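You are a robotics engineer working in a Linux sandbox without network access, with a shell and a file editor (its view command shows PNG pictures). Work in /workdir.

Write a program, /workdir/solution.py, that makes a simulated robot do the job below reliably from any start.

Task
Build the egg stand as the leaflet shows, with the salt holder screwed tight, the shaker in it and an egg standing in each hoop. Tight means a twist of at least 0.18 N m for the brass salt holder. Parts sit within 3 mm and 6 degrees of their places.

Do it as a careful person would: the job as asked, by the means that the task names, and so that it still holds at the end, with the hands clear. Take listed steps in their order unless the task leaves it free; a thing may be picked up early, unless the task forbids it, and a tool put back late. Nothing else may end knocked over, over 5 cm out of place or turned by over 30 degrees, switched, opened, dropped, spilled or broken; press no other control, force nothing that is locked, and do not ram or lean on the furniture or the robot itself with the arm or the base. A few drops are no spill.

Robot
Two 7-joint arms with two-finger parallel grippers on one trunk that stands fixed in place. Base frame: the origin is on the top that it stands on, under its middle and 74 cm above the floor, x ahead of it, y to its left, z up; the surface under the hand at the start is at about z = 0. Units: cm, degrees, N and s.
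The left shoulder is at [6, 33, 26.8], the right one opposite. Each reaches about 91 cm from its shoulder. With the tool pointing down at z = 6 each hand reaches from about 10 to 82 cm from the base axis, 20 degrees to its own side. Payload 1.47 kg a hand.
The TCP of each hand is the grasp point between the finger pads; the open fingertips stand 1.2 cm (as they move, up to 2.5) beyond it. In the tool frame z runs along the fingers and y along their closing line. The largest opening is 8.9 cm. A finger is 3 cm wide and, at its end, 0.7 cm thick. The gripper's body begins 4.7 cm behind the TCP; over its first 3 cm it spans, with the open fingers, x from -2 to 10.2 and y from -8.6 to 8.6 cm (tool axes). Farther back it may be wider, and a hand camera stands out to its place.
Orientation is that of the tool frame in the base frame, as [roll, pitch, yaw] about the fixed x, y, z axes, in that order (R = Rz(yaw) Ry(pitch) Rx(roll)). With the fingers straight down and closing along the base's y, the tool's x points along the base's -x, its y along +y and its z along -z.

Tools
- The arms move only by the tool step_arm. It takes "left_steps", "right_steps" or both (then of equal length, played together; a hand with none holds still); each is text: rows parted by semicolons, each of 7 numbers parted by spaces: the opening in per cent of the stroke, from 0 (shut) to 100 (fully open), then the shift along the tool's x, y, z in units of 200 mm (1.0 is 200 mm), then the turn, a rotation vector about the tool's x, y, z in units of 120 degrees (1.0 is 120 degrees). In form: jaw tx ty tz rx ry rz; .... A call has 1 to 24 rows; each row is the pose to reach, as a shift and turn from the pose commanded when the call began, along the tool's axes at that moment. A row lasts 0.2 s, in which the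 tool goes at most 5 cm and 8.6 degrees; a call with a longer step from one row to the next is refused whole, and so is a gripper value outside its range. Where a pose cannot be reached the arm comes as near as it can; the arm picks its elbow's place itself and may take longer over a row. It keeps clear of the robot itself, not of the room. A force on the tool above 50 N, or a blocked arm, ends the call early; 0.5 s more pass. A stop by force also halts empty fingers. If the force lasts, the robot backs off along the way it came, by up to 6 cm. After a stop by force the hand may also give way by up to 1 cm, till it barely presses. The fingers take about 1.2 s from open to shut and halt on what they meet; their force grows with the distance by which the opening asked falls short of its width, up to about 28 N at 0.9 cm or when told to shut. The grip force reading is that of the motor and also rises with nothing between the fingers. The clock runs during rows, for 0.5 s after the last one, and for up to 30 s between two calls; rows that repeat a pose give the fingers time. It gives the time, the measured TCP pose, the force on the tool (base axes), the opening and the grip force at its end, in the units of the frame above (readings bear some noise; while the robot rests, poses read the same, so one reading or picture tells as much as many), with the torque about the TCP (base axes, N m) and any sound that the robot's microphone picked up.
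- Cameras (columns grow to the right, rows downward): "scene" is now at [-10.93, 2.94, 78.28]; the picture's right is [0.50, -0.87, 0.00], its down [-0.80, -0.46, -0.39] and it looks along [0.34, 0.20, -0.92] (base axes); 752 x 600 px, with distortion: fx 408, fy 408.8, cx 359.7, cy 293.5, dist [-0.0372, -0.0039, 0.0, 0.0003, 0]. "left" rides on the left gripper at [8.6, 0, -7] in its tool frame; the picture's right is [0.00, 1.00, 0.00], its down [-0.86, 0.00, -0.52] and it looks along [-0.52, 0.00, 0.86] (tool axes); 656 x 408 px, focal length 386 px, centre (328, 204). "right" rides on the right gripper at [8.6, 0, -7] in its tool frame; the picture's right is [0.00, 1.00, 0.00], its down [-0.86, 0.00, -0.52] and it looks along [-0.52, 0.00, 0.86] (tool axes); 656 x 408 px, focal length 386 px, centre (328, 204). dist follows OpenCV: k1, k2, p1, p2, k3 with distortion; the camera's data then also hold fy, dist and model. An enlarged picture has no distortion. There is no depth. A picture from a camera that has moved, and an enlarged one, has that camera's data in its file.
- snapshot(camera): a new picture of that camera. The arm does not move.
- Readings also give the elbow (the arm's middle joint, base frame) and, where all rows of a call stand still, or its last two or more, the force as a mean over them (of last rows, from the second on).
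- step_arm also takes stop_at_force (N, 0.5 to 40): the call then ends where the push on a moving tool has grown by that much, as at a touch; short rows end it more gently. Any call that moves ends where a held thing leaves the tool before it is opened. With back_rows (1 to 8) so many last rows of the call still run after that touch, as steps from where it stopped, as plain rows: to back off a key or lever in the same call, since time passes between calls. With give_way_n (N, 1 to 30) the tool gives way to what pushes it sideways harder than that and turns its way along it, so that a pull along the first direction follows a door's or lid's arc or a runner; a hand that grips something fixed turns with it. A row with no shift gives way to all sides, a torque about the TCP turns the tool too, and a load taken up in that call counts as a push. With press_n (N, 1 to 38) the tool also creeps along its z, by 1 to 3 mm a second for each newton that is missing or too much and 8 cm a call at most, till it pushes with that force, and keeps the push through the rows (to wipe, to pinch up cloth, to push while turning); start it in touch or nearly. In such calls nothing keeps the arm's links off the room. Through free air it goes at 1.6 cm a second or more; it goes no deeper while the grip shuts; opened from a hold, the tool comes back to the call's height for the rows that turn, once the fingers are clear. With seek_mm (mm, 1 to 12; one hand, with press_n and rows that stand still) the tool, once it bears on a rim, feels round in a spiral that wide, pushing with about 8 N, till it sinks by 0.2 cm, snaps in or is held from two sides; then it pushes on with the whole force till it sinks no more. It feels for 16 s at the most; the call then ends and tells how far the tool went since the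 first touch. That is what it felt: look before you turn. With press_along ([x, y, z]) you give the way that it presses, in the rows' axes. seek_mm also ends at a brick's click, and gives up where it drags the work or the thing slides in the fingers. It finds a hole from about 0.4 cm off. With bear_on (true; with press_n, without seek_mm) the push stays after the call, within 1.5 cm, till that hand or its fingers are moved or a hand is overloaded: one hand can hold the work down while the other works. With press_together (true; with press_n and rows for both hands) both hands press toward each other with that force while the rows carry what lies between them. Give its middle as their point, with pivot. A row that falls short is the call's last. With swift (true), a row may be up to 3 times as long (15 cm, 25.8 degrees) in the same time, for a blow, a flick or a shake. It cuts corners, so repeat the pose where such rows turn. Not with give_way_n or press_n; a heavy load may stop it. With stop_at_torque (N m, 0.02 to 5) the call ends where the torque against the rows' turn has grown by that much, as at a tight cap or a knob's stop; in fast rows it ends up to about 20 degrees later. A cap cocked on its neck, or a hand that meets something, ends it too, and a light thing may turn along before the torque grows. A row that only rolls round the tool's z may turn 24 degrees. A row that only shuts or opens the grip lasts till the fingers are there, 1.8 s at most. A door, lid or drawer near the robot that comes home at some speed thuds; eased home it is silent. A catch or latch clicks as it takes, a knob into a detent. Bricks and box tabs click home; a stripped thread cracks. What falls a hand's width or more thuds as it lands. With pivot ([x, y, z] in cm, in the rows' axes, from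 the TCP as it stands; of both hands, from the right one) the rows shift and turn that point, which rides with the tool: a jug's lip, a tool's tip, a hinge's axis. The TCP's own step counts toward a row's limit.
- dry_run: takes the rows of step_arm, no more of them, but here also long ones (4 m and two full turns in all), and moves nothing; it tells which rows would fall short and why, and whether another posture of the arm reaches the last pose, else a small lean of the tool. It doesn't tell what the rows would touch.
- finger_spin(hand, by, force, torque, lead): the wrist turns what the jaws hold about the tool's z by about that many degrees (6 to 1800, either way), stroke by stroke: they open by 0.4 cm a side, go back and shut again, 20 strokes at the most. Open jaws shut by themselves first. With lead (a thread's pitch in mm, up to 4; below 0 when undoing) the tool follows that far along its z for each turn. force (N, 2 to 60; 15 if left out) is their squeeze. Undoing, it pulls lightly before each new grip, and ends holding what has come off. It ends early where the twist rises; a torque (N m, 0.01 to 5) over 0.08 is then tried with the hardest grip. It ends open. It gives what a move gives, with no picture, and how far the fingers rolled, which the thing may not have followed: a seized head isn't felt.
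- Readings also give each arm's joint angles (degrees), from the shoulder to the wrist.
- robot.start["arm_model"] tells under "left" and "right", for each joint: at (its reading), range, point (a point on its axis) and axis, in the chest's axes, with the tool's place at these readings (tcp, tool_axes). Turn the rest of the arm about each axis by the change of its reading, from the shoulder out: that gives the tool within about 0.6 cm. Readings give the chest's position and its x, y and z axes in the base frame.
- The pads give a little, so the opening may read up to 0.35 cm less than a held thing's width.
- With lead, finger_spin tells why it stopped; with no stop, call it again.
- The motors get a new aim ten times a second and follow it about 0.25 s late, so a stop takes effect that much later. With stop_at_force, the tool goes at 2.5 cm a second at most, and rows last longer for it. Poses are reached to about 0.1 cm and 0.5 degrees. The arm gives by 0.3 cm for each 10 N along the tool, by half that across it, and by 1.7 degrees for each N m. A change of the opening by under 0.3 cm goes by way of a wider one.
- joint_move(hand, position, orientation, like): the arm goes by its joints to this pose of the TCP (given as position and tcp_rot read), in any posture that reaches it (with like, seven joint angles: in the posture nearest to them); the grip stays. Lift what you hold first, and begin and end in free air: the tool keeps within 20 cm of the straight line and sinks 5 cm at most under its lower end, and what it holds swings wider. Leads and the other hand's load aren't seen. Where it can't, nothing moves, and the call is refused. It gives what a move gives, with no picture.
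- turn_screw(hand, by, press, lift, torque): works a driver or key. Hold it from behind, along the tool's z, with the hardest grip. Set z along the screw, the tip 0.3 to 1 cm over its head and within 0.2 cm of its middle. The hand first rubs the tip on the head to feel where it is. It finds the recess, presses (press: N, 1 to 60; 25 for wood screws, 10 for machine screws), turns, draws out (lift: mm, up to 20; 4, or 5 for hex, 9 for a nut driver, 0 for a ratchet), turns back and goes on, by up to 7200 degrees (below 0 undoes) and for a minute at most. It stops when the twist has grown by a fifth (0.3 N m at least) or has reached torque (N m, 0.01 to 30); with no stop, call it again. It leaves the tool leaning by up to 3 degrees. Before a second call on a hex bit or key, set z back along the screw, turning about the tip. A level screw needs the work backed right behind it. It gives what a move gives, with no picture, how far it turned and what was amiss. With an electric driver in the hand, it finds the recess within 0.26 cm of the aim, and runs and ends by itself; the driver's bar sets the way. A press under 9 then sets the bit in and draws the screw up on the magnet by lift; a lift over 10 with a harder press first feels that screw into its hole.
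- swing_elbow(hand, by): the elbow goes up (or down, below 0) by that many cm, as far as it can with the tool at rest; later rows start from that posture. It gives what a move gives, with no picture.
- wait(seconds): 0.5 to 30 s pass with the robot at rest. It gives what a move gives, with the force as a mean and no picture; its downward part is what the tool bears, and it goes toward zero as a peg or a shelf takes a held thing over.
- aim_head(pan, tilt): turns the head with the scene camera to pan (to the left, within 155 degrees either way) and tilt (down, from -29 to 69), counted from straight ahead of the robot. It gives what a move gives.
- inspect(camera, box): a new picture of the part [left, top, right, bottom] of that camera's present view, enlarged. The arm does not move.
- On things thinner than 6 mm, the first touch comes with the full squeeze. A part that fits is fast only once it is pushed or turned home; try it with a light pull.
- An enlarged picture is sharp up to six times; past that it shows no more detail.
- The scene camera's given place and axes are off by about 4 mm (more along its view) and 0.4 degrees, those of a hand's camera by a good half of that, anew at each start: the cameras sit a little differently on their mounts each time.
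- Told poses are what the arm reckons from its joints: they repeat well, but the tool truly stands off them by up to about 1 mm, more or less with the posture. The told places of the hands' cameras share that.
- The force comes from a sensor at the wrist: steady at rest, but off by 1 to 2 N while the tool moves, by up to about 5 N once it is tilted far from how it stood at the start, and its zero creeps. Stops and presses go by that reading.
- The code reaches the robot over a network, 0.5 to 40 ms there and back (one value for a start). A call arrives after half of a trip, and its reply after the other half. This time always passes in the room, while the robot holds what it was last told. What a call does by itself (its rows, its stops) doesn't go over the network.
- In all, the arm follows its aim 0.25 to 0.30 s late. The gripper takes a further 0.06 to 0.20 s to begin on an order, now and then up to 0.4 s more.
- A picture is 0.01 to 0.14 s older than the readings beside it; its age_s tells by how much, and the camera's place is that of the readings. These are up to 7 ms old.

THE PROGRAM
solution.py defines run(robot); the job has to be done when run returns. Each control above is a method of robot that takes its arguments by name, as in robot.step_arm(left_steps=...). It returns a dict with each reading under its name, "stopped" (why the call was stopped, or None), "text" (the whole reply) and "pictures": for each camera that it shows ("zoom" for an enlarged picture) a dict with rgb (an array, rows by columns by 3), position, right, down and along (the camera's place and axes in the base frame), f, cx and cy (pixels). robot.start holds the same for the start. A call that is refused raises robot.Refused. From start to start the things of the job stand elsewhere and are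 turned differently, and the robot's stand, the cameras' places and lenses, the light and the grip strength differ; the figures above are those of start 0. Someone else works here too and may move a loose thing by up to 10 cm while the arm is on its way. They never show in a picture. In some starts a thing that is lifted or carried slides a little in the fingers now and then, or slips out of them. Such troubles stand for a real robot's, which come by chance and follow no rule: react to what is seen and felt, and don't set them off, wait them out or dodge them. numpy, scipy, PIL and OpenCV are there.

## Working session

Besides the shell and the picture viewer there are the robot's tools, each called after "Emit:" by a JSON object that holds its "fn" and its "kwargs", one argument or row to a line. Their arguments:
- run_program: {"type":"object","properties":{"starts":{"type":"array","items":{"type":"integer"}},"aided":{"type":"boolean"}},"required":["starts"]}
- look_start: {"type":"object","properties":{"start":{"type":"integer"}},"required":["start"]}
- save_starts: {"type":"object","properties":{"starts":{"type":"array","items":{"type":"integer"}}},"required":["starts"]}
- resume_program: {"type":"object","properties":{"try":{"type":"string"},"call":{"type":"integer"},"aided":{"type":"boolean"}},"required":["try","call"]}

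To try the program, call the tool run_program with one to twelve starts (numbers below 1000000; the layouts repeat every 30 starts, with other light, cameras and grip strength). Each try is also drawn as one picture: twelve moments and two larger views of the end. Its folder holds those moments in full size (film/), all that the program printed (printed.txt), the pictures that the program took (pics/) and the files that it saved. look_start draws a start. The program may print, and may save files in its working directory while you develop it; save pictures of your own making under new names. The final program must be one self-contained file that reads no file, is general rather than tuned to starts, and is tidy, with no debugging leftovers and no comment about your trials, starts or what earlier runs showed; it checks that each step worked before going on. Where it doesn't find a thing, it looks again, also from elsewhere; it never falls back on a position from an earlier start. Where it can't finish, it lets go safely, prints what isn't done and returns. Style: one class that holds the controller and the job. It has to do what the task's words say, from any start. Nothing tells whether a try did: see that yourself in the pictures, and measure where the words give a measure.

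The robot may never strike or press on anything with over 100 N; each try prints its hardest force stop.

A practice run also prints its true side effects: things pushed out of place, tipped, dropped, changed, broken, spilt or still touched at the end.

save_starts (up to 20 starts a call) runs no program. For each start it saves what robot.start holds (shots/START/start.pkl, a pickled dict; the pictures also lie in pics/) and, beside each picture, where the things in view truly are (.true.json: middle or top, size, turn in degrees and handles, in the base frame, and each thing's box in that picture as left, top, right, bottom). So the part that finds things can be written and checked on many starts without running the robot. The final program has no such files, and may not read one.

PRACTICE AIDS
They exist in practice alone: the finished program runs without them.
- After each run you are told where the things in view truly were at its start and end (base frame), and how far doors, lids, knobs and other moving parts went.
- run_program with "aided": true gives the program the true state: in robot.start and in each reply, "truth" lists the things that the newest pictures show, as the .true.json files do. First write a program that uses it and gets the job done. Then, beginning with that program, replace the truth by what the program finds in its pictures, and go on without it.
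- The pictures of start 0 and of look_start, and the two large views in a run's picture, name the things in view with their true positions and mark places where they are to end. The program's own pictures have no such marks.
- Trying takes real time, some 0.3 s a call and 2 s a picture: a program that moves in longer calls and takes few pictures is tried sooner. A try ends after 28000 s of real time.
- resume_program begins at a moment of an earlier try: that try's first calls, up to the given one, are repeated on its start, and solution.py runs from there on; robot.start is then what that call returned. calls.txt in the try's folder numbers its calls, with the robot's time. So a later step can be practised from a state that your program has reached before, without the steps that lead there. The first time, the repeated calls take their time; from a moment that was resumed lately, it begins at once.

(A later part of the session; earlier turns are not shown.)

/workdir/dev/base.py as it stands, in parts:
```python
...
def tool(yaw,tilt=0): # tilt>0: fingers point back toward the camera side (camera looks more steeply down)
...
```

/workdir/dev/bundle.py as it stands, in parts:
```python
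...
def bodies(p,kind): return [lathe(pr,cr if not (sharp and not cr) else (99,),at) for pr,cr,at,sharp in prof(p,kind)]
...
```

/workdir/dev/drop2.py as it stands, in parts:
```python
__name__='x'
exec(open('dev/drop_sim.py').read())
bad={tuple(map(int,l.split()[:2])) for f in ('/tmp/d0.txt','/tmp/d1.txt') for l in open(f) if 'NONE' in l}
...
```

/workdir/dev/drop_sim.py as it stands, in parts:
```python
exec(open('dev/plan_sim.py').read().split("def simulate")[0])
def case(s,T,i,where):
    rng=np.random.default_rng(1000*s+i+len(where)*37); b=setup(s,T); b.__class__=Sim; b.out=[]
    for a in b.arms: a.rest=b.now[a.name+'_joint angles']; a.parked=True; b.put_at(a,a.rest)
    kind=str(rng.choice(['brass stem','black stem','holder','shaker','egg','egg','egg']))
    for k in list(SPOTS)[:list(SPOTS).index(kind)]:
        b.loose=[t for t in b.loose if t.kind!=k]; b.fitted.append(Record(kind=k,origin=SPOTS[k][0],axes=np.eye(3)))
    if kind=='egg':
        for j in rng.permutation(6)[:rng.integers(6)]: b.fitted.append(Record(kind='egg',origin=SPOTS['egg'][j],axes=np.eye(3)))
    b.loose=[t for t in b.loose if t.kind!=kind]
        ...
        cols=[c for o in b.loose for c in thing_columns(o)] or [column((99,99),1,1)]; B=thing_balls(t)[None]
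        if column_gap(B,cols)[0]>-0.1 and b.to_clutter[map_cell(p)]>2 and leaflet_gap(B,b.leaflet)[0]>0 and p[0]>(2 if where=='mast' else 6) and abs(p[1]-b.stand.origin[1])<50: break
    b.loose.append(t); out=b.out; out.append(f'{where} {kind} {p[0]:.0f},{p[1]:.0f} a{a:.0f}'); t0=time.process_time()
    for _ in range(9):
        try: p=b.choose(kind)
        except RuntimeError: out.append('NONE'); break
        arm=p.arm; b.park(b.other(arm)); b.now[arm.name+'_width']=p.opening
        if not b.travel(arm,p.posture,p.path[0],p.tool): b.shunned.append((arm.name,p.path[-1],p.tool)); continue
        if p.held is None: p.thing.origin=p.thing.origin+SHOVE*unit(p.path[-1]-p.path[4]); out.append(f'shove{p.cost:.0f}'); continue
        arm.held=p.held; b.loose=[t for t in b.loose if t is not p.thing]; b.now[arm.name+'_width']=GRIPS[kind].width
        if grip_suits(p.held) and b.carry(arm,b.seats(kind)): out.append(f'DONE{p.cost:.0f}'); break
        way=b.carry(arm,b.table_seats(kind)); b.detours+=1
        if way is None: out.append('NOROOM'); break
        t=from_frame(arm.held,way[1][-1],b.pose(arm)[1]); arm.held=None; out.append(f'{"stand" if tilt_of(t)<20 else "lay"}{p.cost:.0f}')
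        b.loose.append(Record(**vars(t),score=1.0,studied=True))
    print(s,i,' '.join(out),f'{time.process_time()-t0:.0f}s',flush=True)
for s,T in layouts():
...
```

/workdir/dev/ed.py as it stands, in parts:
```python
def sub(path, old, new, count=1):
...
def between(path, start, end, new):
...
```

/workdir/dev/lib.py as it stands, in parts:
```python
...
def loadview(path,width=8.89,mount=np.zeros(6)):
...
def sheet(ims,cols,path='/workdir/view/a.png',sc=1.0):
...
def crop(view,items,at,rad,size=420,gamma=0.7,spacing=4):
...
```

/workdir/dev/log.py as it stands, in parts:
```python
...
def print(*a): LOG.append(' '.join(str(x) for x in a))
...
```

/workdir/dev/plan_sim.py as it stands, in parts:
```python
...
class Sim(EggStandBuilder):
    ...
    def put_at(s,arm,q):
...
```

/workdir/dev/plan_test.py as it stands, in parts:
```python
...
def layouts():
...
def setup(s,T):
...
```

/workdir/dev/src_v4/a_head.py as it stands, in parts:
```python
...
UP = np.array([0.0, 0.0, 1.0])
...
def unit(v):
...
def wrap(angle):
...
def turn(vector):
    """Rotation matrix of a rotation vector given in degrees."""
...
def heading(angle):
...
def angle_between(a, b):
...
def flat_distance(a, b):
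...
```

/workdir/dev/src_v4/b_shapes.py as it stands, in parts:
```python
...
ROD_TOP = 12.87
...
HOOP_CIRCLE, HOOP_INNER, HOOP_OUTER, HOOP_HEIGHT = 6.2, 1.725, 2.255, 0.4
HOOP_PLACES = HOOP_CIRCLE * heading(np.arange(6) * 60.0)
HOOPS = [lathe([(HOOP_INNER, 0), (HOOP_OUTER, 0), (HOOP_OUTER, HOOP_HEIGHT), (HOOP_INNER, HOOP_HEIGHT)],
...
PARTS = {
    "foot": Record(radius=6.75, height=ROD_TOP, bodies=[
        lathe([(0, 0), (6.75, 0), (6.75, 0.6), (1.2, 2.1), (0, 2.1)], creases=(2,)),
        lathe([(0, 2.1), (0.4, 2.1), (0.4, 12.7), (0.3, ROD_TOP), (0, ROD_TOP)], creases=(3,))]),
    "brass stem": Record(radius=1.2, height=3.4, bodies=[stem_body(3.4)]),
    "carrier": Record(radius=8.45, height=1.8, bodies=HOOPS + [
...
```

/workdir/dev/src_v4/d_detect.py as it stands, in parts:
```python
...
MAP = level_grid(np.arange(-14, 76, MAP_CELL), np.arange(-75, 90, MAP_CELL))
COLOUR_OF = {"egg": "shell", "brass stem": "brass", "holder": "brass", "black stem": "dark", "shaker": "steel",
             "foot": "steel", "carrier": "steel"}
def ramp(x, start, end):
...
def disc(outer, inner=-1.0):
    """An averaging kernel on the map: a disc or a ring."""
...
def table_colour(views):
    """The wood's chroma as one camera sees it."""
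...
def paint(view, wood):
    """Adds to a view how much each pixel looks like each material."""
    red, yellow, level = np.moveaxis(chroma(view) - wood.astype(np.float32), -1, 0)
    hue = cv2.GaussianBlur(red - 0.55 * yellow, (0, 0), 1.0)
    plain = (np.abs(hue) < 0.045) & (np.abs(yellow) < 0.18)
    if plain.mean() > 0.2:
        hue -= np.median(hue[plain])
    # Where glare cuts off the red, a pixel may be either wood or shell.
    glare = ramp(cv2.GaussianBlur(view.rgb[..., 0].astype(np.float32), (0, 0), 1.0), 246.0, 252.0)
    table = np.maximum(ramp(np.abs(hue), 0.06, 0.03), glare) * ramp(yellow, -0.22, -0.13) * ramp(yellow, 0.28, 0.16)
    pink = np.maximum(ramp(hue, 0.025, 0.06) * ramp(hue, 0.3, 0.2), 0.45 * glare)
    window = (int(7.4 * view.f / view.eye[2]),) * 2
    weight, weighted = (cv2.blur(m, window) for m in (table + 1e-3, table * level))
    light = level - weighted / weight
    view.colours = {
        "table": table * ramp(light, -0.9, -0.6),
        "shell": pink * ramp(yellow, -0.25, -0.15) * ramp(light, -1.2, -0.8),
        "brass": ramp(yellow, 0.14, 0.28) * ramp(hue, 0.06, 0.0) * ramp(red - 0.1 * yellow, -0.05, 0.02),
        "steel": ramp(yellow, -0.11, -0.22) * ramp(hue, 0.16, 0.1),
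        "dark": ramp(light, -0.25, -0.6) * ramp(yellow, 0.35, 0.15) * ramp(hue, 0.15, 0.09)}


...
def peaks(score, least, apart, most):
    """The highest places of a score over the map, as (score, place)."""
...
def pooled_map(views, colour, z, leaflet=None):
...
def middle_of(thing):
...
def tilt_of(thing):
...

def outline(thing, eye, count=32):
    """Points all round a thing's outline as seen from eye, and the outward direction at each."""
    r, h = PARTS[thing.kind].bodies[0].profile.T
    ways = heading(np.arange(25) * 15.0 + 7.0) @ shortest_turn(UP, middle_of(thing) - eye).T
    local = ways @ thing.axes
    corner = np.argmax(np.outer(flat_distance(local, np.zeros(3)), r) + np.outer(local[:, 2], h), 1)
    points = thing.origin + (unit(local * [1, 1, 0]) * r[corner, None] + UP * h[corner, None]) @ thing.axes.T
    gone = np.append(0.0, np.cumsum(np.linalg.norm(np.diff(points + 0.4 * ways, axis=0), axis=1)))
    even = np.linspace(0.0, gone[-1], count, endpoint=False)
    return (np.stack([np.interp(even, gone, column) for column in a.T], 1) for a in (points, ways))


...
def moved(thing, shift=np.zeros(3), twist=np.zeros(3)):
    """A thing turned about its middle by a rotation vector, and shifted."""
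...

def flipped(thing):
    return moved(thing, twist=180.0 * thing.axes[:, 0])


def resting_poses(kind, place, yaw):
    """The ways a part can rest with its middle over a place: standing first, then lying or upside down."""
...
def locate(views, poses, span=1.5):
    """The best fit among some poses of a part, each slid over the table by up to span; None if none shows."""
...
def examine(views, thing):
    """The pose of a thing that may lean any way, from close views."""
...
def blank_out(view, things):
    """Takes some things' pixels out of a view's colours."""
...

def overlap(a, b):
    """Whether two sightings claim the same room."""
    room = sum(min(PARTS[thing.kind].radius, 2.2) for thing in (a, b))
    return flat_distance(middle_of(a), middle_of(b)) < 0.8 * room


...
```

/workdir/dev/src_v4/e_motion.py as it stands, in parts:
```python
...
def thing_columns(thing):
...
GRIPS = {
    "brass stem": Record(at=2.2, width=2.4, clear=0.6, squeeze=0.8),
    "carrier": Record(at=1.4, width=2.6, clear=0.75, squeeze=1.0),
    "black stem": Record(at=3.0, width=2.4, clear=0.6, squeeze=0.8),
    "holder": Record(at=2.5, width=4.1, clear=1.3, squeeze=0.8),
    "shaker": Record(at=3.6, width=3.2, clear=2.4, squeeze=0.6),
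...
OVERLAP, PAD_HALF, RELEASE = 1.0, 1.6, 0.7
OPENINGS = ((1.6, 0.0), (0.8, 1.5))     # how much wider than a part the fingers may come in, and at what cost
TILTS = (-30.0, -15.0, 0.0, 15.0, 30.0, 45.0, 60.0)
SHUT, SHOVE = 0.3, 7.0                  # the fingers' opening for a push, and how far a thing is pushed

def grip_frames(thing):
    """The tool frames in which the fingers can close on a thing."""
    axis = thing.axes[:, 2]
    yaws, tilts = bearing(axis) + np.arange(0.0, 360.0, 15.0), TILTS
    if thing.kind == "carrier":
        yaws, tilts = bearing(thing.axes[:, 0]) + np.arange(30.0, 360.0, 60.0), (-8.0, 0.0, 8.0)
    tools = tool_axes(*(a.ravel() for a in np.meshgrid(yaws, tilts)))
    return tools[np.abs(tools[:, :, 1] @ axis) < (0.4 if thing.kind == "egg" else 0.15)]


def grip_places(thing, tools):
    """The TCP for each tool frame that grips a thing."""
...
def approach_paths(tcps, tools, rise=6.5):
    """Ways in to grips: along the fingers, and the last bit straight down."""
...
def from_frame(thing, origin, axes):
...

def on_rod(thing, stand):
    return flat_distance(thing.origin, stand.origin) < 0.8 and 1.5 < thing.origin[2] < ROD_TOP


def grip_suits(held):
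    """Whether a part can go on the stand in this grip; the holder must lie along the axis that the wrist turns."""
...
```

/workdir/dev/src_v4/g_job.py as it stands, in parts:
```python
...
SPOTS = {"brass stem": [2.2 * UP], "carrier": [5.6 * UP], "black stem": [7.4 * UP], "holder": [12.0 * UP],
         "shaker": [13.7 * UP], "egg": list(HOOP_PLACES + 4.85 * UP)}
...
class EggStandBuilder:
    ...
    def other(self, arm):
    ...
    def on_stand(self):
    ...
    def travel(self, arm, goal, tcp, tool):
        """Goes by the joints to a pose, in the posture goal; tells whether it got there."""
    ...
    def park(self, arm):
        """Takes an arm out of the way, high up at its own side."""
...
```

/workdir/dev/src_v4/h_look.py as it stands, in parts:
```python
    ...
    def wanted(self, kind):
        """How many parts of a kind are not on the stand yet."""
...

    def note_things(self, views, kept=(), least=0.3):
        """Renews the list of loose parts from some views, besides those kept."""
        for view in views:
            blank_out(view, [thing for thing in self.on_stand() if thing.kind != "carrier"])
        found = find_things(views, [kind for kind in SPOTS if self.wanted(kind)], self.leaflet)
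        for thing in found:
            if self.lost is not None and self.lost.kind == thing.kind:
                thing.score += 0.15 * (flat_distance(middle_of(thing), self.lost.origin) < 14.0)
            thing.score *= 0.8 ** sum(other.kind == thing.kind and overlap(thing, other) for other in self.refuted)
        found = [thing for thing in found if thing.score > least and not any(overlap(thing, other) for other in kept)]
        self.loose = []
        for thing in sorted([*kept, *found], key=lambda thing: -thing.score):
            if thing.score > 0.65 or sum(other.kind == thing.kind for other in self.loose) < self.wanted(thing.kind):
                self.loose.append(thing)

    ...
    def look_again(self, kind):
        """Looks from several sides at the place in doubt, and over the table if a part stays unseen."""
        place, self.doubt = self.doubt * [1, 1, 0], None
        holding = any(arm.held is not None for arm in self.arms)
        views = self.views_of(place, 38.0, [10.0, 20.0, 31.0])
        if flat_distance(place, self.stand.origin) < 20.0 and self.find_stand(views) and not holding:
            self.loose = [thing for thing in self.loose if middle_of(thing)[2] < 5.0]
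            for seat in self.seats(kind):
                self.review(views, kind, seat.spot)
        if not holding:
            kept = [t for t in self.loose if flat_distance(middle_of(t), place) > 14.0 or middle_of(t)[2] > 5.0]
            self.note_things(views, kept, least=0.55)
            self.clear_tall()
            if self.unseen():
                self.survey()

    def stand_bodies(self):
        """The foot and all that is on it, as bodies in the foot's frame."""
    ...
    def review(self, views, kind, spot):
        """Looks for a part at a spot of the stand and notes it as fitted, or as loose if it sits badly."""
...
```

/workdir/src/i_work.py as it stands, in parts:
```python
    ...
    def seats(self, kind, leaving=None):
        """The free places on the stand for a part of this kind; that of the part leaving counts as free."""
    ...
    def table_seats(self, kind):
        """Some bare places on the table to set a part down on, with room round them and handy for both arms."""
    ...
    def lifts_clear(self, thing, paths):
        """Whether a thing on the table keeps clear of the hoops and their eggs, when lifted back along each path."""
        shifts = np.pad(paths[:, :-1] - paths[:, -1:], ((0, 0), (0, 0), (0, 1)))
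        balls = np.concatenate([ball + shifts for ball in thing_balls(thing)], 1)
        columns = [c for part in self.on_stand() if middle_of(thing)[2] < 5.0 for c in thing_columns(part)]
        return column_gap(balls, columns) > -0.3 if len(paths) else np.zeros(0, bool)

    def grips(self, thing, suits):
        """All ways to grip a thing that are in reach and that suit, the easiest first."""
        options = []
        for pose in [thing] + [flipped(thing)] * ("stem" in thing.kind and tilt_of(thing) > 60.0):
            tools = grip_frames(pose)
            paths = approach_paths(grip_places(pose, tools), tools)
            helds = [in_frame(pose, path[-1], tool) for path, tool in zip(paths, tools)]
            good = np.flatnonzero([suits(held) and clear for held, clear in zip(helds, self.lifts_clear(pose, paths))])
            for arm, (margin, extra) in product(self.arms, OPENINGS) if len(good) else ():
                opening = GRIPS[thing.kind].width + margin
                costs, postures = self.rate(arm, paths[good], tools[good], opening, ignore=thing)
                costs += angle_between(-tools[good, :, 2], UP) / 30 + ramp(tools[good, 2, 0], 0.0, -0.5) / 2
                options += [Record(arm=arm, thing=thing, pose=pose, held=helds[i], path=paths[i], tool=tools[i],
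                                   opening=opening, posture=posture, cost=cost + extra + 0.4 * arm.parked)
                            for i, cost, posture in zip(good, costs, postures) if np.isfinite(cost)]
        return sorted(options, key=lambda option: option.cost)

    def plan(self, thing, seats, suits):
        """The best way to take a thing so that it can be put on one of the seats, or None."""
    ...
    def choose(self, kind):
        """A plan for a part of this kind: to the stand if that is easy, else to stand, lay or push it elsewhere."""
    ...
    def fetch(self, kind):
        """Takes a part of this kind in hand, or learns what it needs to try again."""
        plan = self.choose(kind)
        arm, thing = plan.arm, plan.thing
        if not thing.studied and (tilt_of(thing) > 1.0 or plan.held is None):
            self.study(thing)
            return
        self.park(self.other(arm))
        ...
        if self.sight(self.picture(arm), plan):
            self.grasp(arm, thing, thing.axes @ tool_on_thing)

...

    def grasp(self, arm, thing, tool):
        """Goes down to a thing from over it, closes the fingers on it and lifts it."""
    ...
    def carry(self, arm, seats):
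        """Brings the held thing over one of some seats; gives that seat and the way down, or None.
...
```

```bash
cd /workdir && cat dev/plan_test.py | head -40; grep -n "def past" -A14 src/c_vision.py; grep -n "def in_sight" -A22 src/c_vision.py; grep -n "grip_places\|COLOUR_OF" src/*.py dev/log.py dev/plan_*.py dev/holder_sim.py; grep -n "> 5.0\|< 5.0\|> 3.5" src/*.py
```

```text
exec(open('dev/lib.py').read())
exec(compile(''.join(open(f).read() for f in sorted(glob.glob('src/[g-z]_*.py'))),'job','exec'))
import time
def layouts():
    if not os.path.exists('/tmp/layouts.pkl'): pickle.dump(list(layouts_()),open('/tmp/layouts.pkl','wb'))
    return pickle.load(open('/tmp/layouts.pkl','rb'))
def layouts_():
    S={s%30:T for s,vs,T,d in surveys()}
    for f in sorted(glob.glob('/workdir/runs/*/shots.pkl')):
        n=int(f.split('start')[-1].split('/')[0])%30
        if n in S: continue
        T=[]
        for d in pickle.load(open(f,'rb'))[:13]:
            for t in d['truth'] or []:
                if not any(u['name']==t['name'] and flat_distance(u['centre'],t['centre'])<1 for u in T): T.append(t)
        if T: S[n]=T
    for s in range(30):
        T=S.get(s)
        if T is None:
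            T=[]
            for f in glob.glob(f'shots/{s}/pics/*.true.json'):
                d=json.load(open(f)); d=d if isinstance(d,list) else d['things']
                for t in d:
                    if not any(u['name']==t['name'] and flat_distance(u['centre'],t['centre'])<1 for u in T): T.append(t)
        yield s,T
def setup(s,T):
    st=pickle.load(open(f'shots/{s}/start.pkl','rb')); b=EggStandBuilder(Record(start=st))
    th=[Record(**vars(thing_from(t)),score=1.0,studied=False) for t in T if t['name'] in NAMES]; b.stand=[t for t in th if t.kind=='foot'][0]; b.loose=[t for t in th if t.kind!='foot']
    L=[t for t in T if t['name']=='egg stand leaflet'][0]; b.leaflet=Record(origin=np.array([*L['centre'][:2],0])-9.65*heading(L['yaw']+90.),axes=turn((L['yaw']+90.)*UP))
    b.to_tall[:]=50
    cl=np.zeros(MAP.shape[:2],bool)
    for t in T:
        if t['name'] not in NAMES and 'leaflet' not in t['name']:
            q=(MAP-t['centre'])@turn(t['yaw']*UP); cl|=(abs(q[...,0])<t['size'][0]/2)&(abs(q[...,1])<t['size'][1]/2)
    b.to_clutter=MAP_CELL*ndimage.distance_transform_edt(~cl)
    for a in b.arms:
        sd=SIDE[a.name]; q,_=postures_for(a.chain,np.array([[21.,sd*75,40]]),tool_axes(np.array([-20.*sd])),0); b.now[a.name+'_joint angles']=q[0]; b.now[a.name+'_width']=8.89
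    return b
if __name__=='__main__':
  only=[int(a) for a in sys.argv[1:]]
73:def past(view, balls):
74-    """The same view, without what lies behind some balls."""
75-    return Record(**{**vars(view), "blocked_by": balls})
76-
77-
78-def sample(image, pixels):
79-    """The image's values at any array of pixel places."""
80-    flat = pixels.reshape(-1, 2).astype(np.float32)
81-    padded = np.zeros(((len(flat) // 512 + 1) * 512, 2), np.float32)
82-    padded[:len(flat)] = flat
83-    values = cv2.remap(image, padded.reshape(-1, 512, 2), None, cv2.INTER_LINEAR, borderMode=cv2.BORDER_REPLICATE)
84-    return values.reshape(len(padded), *image.shape[2:])[:len(flat)].reshape(pixels.shape[:-1] + image.shape[2:])
85-
86-
87-# ---------------------------------------------------------------- fitting shapes to edges
63:def in_sight(view, points, border=3):
64-    pixels = project(view, points)
65-    shown = np.all((pixels > border) & (pixels < view.size - 1 - border), -1) & ~behind_fingers(view, points)
66-    for *centre, radius in view.blocked_by:
67-        way, to_ball = points - view.eye, np.array(centre) - view.eye
68-        nearest = np.clip(way @ to_ball / np.sum(way ** 2, -1), 0.0, 1.0)
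69-        shown &= np.linalg.norm(way * nearest[..., None] - to_ball, axis=-1) > radius
70-    return shown
71-
72-
73-def past(view, balls):
74-    """The same view, without what lies behind some balls."""
75-    return Record(**{**vars(view), "blocked_by": balls})
76-
77-
78-def sample(image, pixels):
79-    """The image's values at any array of pixel places."""
80-    flat = pixels.reshape(-1, 2).astype(np.float32)
81-    padded = np.zeros(((len(flat) // 512 + 1) * 512, 2), np.float32)
82-    padded[:len(flat)] = flat
83-    values = cv2.remap(image, padded.reshape(-1, 512, 2), None, cv2.INTER_LINEAR, borderMode=cv2.BORDER_REPLICATE)
84-    return values.reshape(len(padded), *image.shape[2:])[:len(flat)].reshape(pixels.shape[:-1] + image.shape[2:])
85-
src/d_detect.py:9:COLOUR_OF = {"egg": "shell", "brass stem": "brass", "holder": "brass", "black stem": "dark", "shaker": "steel",
src/d_detect.py:130:    part, colour = PARTS[kind], COLOUR_OF[kind]
src/d_detect.py:200:        pixels, share = probes(view, thing), view.colours[COLOUR_OF[thing.kind]]
src/d_detect.py:287:            share, table = (sample(view.colours[colour], pixels[0]).mean() for colour in (COLOUR_OF[kind], "table"))
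src/e_motion.py:214:def grip_places(thing, tools):
src/i_work.py:45:            paths = approach_paths(grip_places(pose, tools), tools)
src/i_work.py:199:        path = approach_paths(grip_places(thing, tool[None]), tool[None])[0]
src/h_look.py:160:        self.note_things(views, [thing for thing in self.loose if middle_of(thing)[2] > 5.0])
src/h_look.py:169:            self.loose = [thing for thing in self.loose if middle_of(thing)[2] < 5.0]
src/h_look.py:173:            kept = [t for t in self.loose if flat_distance(middle_of(t), place) > 14.0 or middle_of(t)[2] > 5.0]
src/i_work.py:37:        columns = [c for part in self.on_stand() if middle_of(thing)[2] < 5.0 for c in thing_columns(part)]
src/i_work.py:80:        if len(free) == 0 or middle_of(thing)[2] > 3.5 or doubtful:
src/i_work.py:92:        if middle_of(thing)[2] > 5.0:
src/i_work.py:114:            if plans and plans[-1].cost < 5.0 + self.urgency(plans[-1].thing):
```

```bash
cd /workdir && python3 - <<'EOF'
exec(open('dev/ed.py').read())
sub('b_shapes.py',"""HOOP_PLACES = HOOP_CIRCLE""","""CARRIER_TOP = 6.0               # the height of the hoops' upper side, once they are on the stand
HOOP_PLACES = HOOP_CIRCLE""")
sub('d_detect.py',"""        "dark": ramp(light""","""        "blue": ramp(red, -0.32, -0.45),
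        "dark": ramp(light""")
sub('d_detect.py',"""def outline(thing, eye""","""def on_carrier(thing):
    return abs(middle_of(thing)[2] - CARRIER_TOP - 2.0) < 3.0


def colour_of(thing):
    \"\"\"The material by which a thing shows; against the steel of the stand, the shaker shows by its blue alone.\"\"\"
    return "blue" if thing.kind == "shaker" and on_carrier(thing) else COLOUR_OF[thing.kind]


def outline(thing, eye""")
sub('d_detect.py',"view.colours[COLOUR_OF[thing.kind]]","view.colours[colour_of(thing)]")
sub('d_detect.py',"""def overlap(a, b):""","""def find_on_carrier(views, kind, stand):
    \"\"\"A part of this kind that has come to rest on the carrier, as a list of one or none.\"\"\"
    part = PARTS[kind]
    guess = moved(resting_poses(kind, np.zeros(3), 0.0)[1], CARRIER_TOP * UP)
    share, _ = pooled_map(views, colour_of(guess), CARRIER_TOP + part.radius)
    score = cv2.filter2D(share, -1, disc(0.9 * part.radius)) * (flat_distance(MAP, stand.origin) < 9.5)
    fits = [examine(views, moved(guess, place)) for _, place in peaks(score, 0.4, part.radius, 2)]
    fits = [fit for fit in fits if fit.score > 0.4 and on_carrier(fit) and not on_rod(fit, stand)]
    return sorted(fits, key=lambda fit: -fit.score)[:1]


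def overlap(a, b):""")
sub('e_motion.py',"""def on_rod(thing, stand):
    return flat_distance(thing.origin, stand.origin) < 0.8 and 1.5 < thing.origin[2] < ROD_TOP


""","")
sub('d_detect.py',"""def on_carrier(thing):""","""def on_rod(thing, stand):
    return flat_distance(thing.origin, stand.origin) < 0.8 and 1.5 < thing.origin[2] < ROD_TOP


def on_carrier(thing):""")
sub('e_motion.py','''def grip_places(thing, tools):
    """The TCP for each tool frame that grips a thing."""
    grip, axis = GRIPS[thing.kind], thing.axes[:, 2]
    ends = thing.origin + grip.at * axis + OVERLAP * tools[:, :, 2]
    for way, least in ((axis, axis @ thing.origin + grip.clear), (UP, 0.25)):
''','''def grip_places(thing, tools, slide):
    """The TCP for each tool frame that grips a thing, by slide farther along its axis than usual."""
    grip, axis = GRIPS[thing.kind], thing.axes[:, 2]
    origin = thing.origin + slide * axis
    ends = origin + grip.at * axis + OVERLAP * tools[:, :, 2]
    for way, least in ((axis, axis @ origin + grip.clear), (UP, 0.25 + CARRIER_TOP * on_carrier(thing))):
''')
sub('e_motion.py','''TILTS = (''','''SLIDES = (0.0, -1.3, -2.6, 1.3)         # grips along a shaker that lies too near the stem for the usual one
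TILTS = (''')
sub('i_work.py','''        for pose in [thing] + [flipped(thing)] * ("stem" in thing.kind and tilt_of(thing) > 60.0):
            tools = grip_frames(pose)
            paths = approach_paths(grip_places(pose, tools), tools)
''','''        poses = [thing] + [flipped(thing)] * ("stem" in thing.kind and tilt_of(thing) > 60.0)
        for pose, slide in product(poses, SLIDES if thing.kind == "shaker" and on_carrier(thing) else [0.0]):
            tools = grip_frames(pose)
            paths = approach_paths(grip_places(pose, tools, slide), tools)
''')
sub('i_work.py','''                costs += angle_between(-tools[good, :, 2], UP) / 30 + ramp(tools[good, 2, 0], 0.0, -0.5) / 2
                options += [Record(arm=arm, thing=thing, pose=pose, held=helds[i], path=paths[i], tool=tools[i],
                                   opening=opening, posture=posture, cost=cost + extra + 0.4 * arm.parked)
''','''                costs += angle_between(-tools[good, :, 2], UP) / 30 + ramp(tools[good, 2, 0], 0.0, -0.5) / 2
                costs += extra + 0.4 * arm.parked + 0.5 * abs(slide)
                options += [Record(arm=arm, thing=thing, pose=pose, held=helds[i], path=paths[i], tool=tools[i],
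                                   slide=slide, opening=opening, posture=posture, cost=cost)
''')
sub('i_work.py',"self.grasp(arm, thing, thing.axes @ tool_on_thing)","self.grasp(arm, thing, thing.axes @ tool_on_thing, plan.slide)")
sub('i_work.py',"def grasp(self, arm, thing, tool):","def grasp(self, arm, thing, tool, slide):")
sub('i_work.py',"grip_places(thing, tool[None]), tool[None])[0]","grip_places(thing, tool[None], slide), tool[None])[0]")
sub('i_work.py','''        """Whether a thing on the table keeps clear of the hoops and their eggs, when lifted back along each path."""''','''        """Whether a thing keeps clear of the parts above it on the stand, when lifted back along each path."""''')
sub('i_work.py','''        columns = [c for part in self.on_stand() if middle_of(thing)[2] < 5.0 for c in thing_columns(part)]
''','''        above = [part for part in self.on_stand() if middle_of(part)[2] > middle_of(thing)[2] + 1.0]
        columns = [c for part in above for c in thing_columns(part)]
''')
EOF
cat > dev/oncar2.py <<'EOF'
exec(open('dev/lib.py').read())
import time
P='runs/036_start364/pics/'
wood=table_colour([loadview(P+f'{n}_right.png') for n in ('025','028','030')])
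stand=Record(kind='foot',origin=np.array([37.7,11.1,0]),axes=np.eye(3))
ims=[]
for grp,w in ((('248','250','252'),2.6),(('303','305','307'),8.89),(('346','348','350'),8.89)):
    vs=[loadview(P+f'{n}_right.png',width=w) for n in grp]
    for v in vs: paint(v,wood)
    t0=time.time(); f=find_on_carrier(vs,'shaker',stand)
    print([(middle_of(t),t.axes[:,2],t.score,t.support) for t in f],time.time()-t0)
    ims+=[crop(v,[(PARTS['shaker'].bodies,t.origin,t.axes) for t in f],np.array([38,11,7.]),9,size=330) for v in vs]
sheet(ims,3)
EOF
rm -f view/a.png; python3 dev/oncar2.py
cat > dev/oncar3.py <<'EOF'
exec(open('dev/drop_sim.py').read().split("def case")[0])
def case(s,T,i,kind):
    rng=np.random.default_rng(1000*s+i); b=setup(s,T); b.__class__=Sim; b.out=out=[]
    for a in b.arms: a.rest=b.now[a.name+'_joint angles']; a.parked=True; b.put_at(a,a.rest)
    for k in list(SPOTS)[:list(SPOTS).index(kind)]:
        b.loose=[t for t in b.loose if t.kind!=k]; b.fitted.append(Record(kind=k,origin=SPOTS[k][0],axes=np.eye(3)))
    b.loose=[t for t in b.loose if t.kind!=kind]; part=PARTS[kind]
    while True:
        a=rng.uniform(0,360); r=rng.uniform(2.5,5.5); way=rng.uniform(0,360); A=turn(way*UP)@turn([0,90.,0])
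        mid=b.stand.origin+r*heading(a)+(CARRIER_TOP+part.radius-0.1)*UP
        seg=mid+np.outer(np.linspace(-1,1,21)*(part.height/2-(0.3 if kind!='egg' else 1.8)),A[:,2])
        if flat_distance(seg,b.stand.origin).min()>1.2+part.radius: break
    t=Record(kind=kind,axes=A,origin=mid-A[:,2]*part.height/2,score=1.0,studied=True)
    b.loose.append(t); out.append(f'{kind} r{r:.1f} off{wrap(way-a):.0f}'); t0=time.process_time()
    for _ in range(9):
        try: p=b.choose(kind)
        except RuntimeError: out.append('NONE'); break
        arm=p.arm; b.park(b.other(arm)); b.now[arm.name+'_width']=p.opening
        if not b.travel(arm,p.posture,p.path[0],p.tool): b.shunned.append((arm.name,p.path[-1],p.tool)); continue
        if p.held is None: p.thing.origin=p.thing.origin+SHOVE*unit(p.path[-1]-p.path[4]); out.append(f'shove{p.cost:.0f}'); continue
        out.append(f'[s{p.slide} t{np.degrees(np.arcsin(p.tool[2,0])):.0f}]')
        arm.held=p.held; b.loose=[t for t in b.loose if t is not p.thing]; b.now[arm.name+'_width']=GRIPS[kind].width
        if grip_suits(p.held) and b.carry(arm,b.seats(kind)): out.append(f'DONE{p.cost:.0f}'); break
        way=b.carry(arm,b.table_seats(kind)); b.detours+=1
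        if way is None: out.append('NOROOM'); break
        t=from_frame(arm.held,way[1][-1],b.pose(arm)[1]); arm.held=None; out.append(f'{"stand" if tilt_of(t)<20 else "lay"}{p.cost:.0f}')
        b.loose.append(Record(**vars(t),score=1.0,studied=True))
    print(s,i,' '.join(out),f'{time.process_time()-t0:.0f}s',flush=True)
for s,T in layouts():
    if s%2==int(sys.argv[1]):
        for kind in sys.argv[3:]:
            for i in range(int(sys.argv[2])): case(s,T,i,kind)
EOF
(OMP_NUM_THREADS=1 timeout 400 python3 dev/oncar3.py 0 1 shaker > /tmp/o0.txt 2>&1 &  OMP_NUM_THREADS=1 timeout 400 python3 dev/oncar3.py 1 1 shaker > /tmp/o1.txt 2>&1; wait); cat /tmp/o0.txt /tmp/o1.txt
```

```text
[] 0.748887300491333
[] 0.2827575206756592
[(array([40.522, 13.204,  8.307]), array([ 0.384, -0.427,  0.819]), 0.736575754793203, 0.6924228072166443)] 0.5136079788208008
job:262: UserWarning: Gimbal lock detected. Setting third angle to zero since it is not possible to uniquely determine all angles.
0 0 shaker r4.9 off-37 [s1.3 t0] DONE3 1s
2 0 shaker r4.4 off-86 [s1.3 t-15] DONE8 0s
4 0 shaker r5.2 off-83 [s1.3 t-15] DONE4 0s
6 0 shaker r5.4 off-50 [s1.3 t0] DONE3 1s
8 0 shaker r3.7 off115 NONE 0s
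10 0 shaker r3.8 off127 NONE 0s
12 0 shaker r4.9 off68 [s1.3 t-15] DONE4 0s
14 0 shaker r4.2 off76 [s1.3 t45] DONE6 1s
16 0 shaker r4.4 off139 NONE 0s
18 0 shaker r3.1 off-73 NONE 0s
20 0 shaker r4.5 off82 [s1.3 t30] DONE6 1s
22 0 shaker r5.5 off-42 [s1.3 t0] DONE3 1s
24 0 shaker r5.2 off43 [s1.3 t0] DONE3 1s
26 0 shaker r5.3 off-107 [s-2.6 t15] lay10 [s0.0 t0] DONE2 7s
28 0 shaker r5.4 off-103 [s1.3 t45] DONE7 0s
1 0 shaker r4.8 off97 [s1.3 t45] DONE11 2s
job:262: UserWarning: Gimbal lock detected. Setting third angle to zero since it is not possible to uniquely determine all angles.
3 0 shaker r5.2 off59 [s1.3 t0] DONE4 1s
5 0 shaker r3.6 off-91 NONE 0s
7 0 shaker r4.0 off-89 NONE 0s
9 0 shaker r4.0 off-48 NONE 0s
11 0 shaker r4.2 off110 [s-2.6 t45] lay11 [s0.0 t0] DONE3 7s
13 0 shaker r4.2 off-45 NONE 0s
15 0 shaker r3.7 off66 NONE 0s
17 0 shaker r4.9 off-69 [s1.3 t15] DONE4 1s
19 0 shaker r4.9 off136 [s-2.6 t0] lay9 [s0.0 t0] DONE2 7s
21 0 shaker r4.1 off111 [s-2.6 t45] lay11 [s0.0 t0] DONE3 6s
23 0 shaker r4.3 off45 NONE 0s
25 0 shaker r4.6 off-120 [s-2.6 t15] lay10 [s0.0 t0] DONE2 8s
27 0 shaker r4.3 off106 [s-2.6 t15] lay12 [s0.0 t30] DONE3 5s
29 0 shaker r4.7 off122 [s-2.6 t-15] lay10 [s0.0 t0] DONE2 6s
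```

```bash
cd /workdir && python3 - <<'EOF'
exec(open('dev/ed.py').read())
sub('d_detect.py','''def outline(thing, eye, count=32):
    """Points all round a thing's outline as seen from eye, and the outward direction at each."""
    r, h = PARTS[thing.kind].bodies[0].profile.T
''','''def outline(thing, eye, count=32):
    """Points all round the outline of what shows of a thing from eye, and the outward direction at each."""
    r, h = PARTS[thing.kind].bodies[0].profile.T
    h = h.clip(0.0, SHAKER_BLUE) if colour_of(thing) == "blue" else h
''')
sub('b_shapes.py',"""CARRIER_TOP = 6.0 ""","""SHAKER_BLUE = 4.4               # the height of the shaker below its steel cap
CARRIER_TOP = 6.0 """)
EOF
cat >> dev/oncar2.py <<'EOF'
for grp,w in ((('248','250','252'),2.6),(('303','305','307'),8.89),(('346','348','350'),8.89)):
    vs=[loadview(P+f'{n}_right.png',width=w) for n in grp]
    for v in vs: paint(v,wood)
    share,_=pooled_map(vs,'blue',7.6); score=cv2.filter2D(share,-1,disc(1.44)); pk=peaks(score,0.1,1.6,3); print(pk)
    guess=moved(resting_poses('shaker',np.zeros(3),0.)[1],6*UP)
    for _,p in pk[:1]:
        t=examine(vs,moved(guess,p)); print(middle_of(t),t.axes[:,2],t.score,t.support)
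        for way in range(0,360,30):
            t=locate(vs,[moved(resting_poses('shaker',p,0.)[1+way//30],6*UP)])
            if t and t.score>0.5: print('   ',way,middle_of(t),t.axes[:,2],round(t.score,2),round(t.support,2))
EOF
rm -f view/a.png; python3 dev/oncar2.py
```

```text
[(array([39.395, 13.522,  7.069]), array([-0.807,  0.046, -0.589]), 0.43433679918550394, 0.44024017453193665)] 0.6240675449371338
[] 0.26773715019226074
[(array([40.34 , 13.402,  7.843]), array([-0.339,  0.412, -0.846]), 0.7187322944028229, 0.6551509499549866)] 0.4931795597076416
[(0.9749404788017273, array([40.5, 13.5,  0. ])), (0.19283443689346313, array([60.25,  4.25,  0.  ])), (0.1374904364347458, array([58.25, -1.  ,  0.  ]))]
[39.395 13.522  7.069] [-0.807  0.046 -0.589] 0.43433679918550394 0.44024017453193665
    330 [40.915 13.225  7.544] [ 0.885 -0.466 -0.   ] 0.54 0.53
[]
[(0.9999318718910217, array([40.5 , 13.25,  0.  ]))]
[40.34  13.402  7.843] [-0.339  0.412 -0.846] 0.7187322944028229 0.6551509499549866
    150 [39.475 13.879  7.597] [-0.895  0.446 -0.   ] 0.53 0.43
    330 [41.255 13.     7.6  ] [ 0.897 -0.442 -0.   ] 0.75 0.84
```

```bash
cd /workdir && python3 - <<'EOF'
exec(open('dev/ed.py').read())
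sub('d_detect.py','''def flipped(thing):
    return moved(thing, twist=180.0 * thing.axes[:, 0])
''','''def flipped(thing):
    """A thing turned end for end, so that what shows of it stays in place."""
    shift = (SHAKER_BLUE - PARTS["shaker"].height) * (colour_of(thing) == "blue")
    return moved(thing, shift * thing.axes[:, 2], 180.0 * thing.axes[:, 0])
''')
between('d_detect.py','def find_on_carrier','def overlap','''def find_on_carrier(views, kind, stand):
    """A part of this kind that has come to rest on the carrier, as a list of one or none."""
    radius = PARTS[kind].radius
    poses = [moved(pose, CARRIER_TOP * UP) for pose in resting_poses(kind, np.zeros(3), 0.0)]
    share, _ = pooled_map(views, colour_of(poses[0]), CARRIER_TOP + radius)
    score = cv2.filter2D(share, -1, disc(0.9 * radius)) * (flat_distance(MAP, stand.origin) < 9.5)
    fits = [locate(views, [moved(pose, place) for pose in poses]) for _, place in peaks(score, 0.4, radius, 2)]
    fits = [examine(views, fit) for fit in filter(None, fits)]
    fits = [fit for fit in fits if fit.score > 0.4 and on_carrier(fit) and not on_rod(fit, stand)]
    return sorted(fits, key=lambda fit: -fit.score)[:1]


''')
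sub('h_look.py','''                self.review(views, kind, seat.spot)
        if not holding:
            kept = [t for t in self.loose if flat_distance(middle_of(t), place) > 14.0 or middle_of(t)[2] > 5.0]
''','''                self.review(views, kind, seat.spot)
            if self.wanted(kind) and not self.wanted("carrier"):
                self.blank_stand(views)
                found = find_on_carrier(views, kind, self.stand)
                known = [thing for thing in self.loose + self.on_stand() if thing.kind == kind]
                self.loose += [thing for thing in found if not any(overlap(thing, other) for other in known)]
        if not holding:
            kept = [t for t in self.loose if flat_distance(middle_of(t), place) > 14.0 or middle_of(t)[2] > 5.0]
''')
sub('h_look.py','''    def note_things(self, views, kept=(), least=0.3):
        """Renews the list of loose parts from some views, besides those kept."""
        for view in views:
            blank_out(view, [thing for thing in self.on_stand() if thing.kind != "carrier"])
''','''    def blank_stand(self, views):
        """Keeps the parts that are on the stand from being taken for loose ones."""
        for view in views:
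            blank_out(view, [thing for thing in self.on_stand() if thing.kind != "carrier"])

    def note_things(self, views, kept=(), least=0.3):
        """Renews the list of loose parts from some views, besides those kept."""
        self.blank_stand(views)
''')
# endwise grips
sub('e_motion.py','''def grip_frames(thing):
    """The tool frames in which the fingers can close on a thing."""
''','''def grip_on(kind, endwise):
    """The measures of a grip on a part: the usual one across it, or one from end to end."""
    if not endwise:
        return GRIPS[kind]
    return Record(at=PARTS[kind].height / 2, width=PARTS[kind].height, clear=-9.0, squeeze=GRIPS[kind].squeeze)


def held_endwise(held):
    return abs(held.axes[1, 2]) > 0.7


def grip_of(held):
    return grip_on(held.kind, held_endwise(held))


def grip_frames(thing, endwise):
    """The tool frames in which the fingers can close on a thing."""
''')
sub('e_motion.py','''    return tools[np.abs(tools[:, :, 1] @ axis) < (0.4 if thing.kind == "egg" else 0.15)]
''','''    along = np.abs(tools[:, :, 1] @ axis)
    return tools[along > 0.975 if endwise else along < (0.4 if thing.kind == "egg" else 0.15)]
''')
EOF
rm -f view/a.png; python3 dev/oncar2.py | head -3; grep -n "GRIPS\[" src/*.py
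```

```text
[(array([40.866, 13.266,  7.276]), array([ 0.886, -0.46 , -0.053]), 0.5716031914817884, 0.5691187381744385)] 0.7737696170806885
[] 0.27940845489501953
[(array([41.182, 13.074,  7.445]), array([ 0.901, -0.428, -0.068]), 0.7697292115203868, 0.8274549245834351)] 0.6121716499328613
src/e_motion.py:208:        return GRIPS[kind]
src/e_motion.py:209:    return Record(at=PARTS[kind].height / 2, width=PARTS[kind].height, clear=-9.0, squeeze=GRIPS[kind].squeeze)
src/e_motion.py:233:    grip, axis = GRIPS[thing.kind], thing.axes[:, 2]
src/e_motion.py:272:    bodies, frame = PARTS[held.kind].bodies, (view.tool, GRIPS[held.kind].at)
src/i_work.py:28:        costs, postures = self.rate(arm, paths, tools, GRIPS[held.kind].width + RELEASE)
src/i_work.py:51:                opening = GRIPS[thing.kind].width + margin
src/i_work.py:201:        grip, opening = GRIPS[thing.kind], arm.opening
src/i_work.py:299:        self.set_jaws(arm, GRIPS[thing.kind].width + RELEASE)
```

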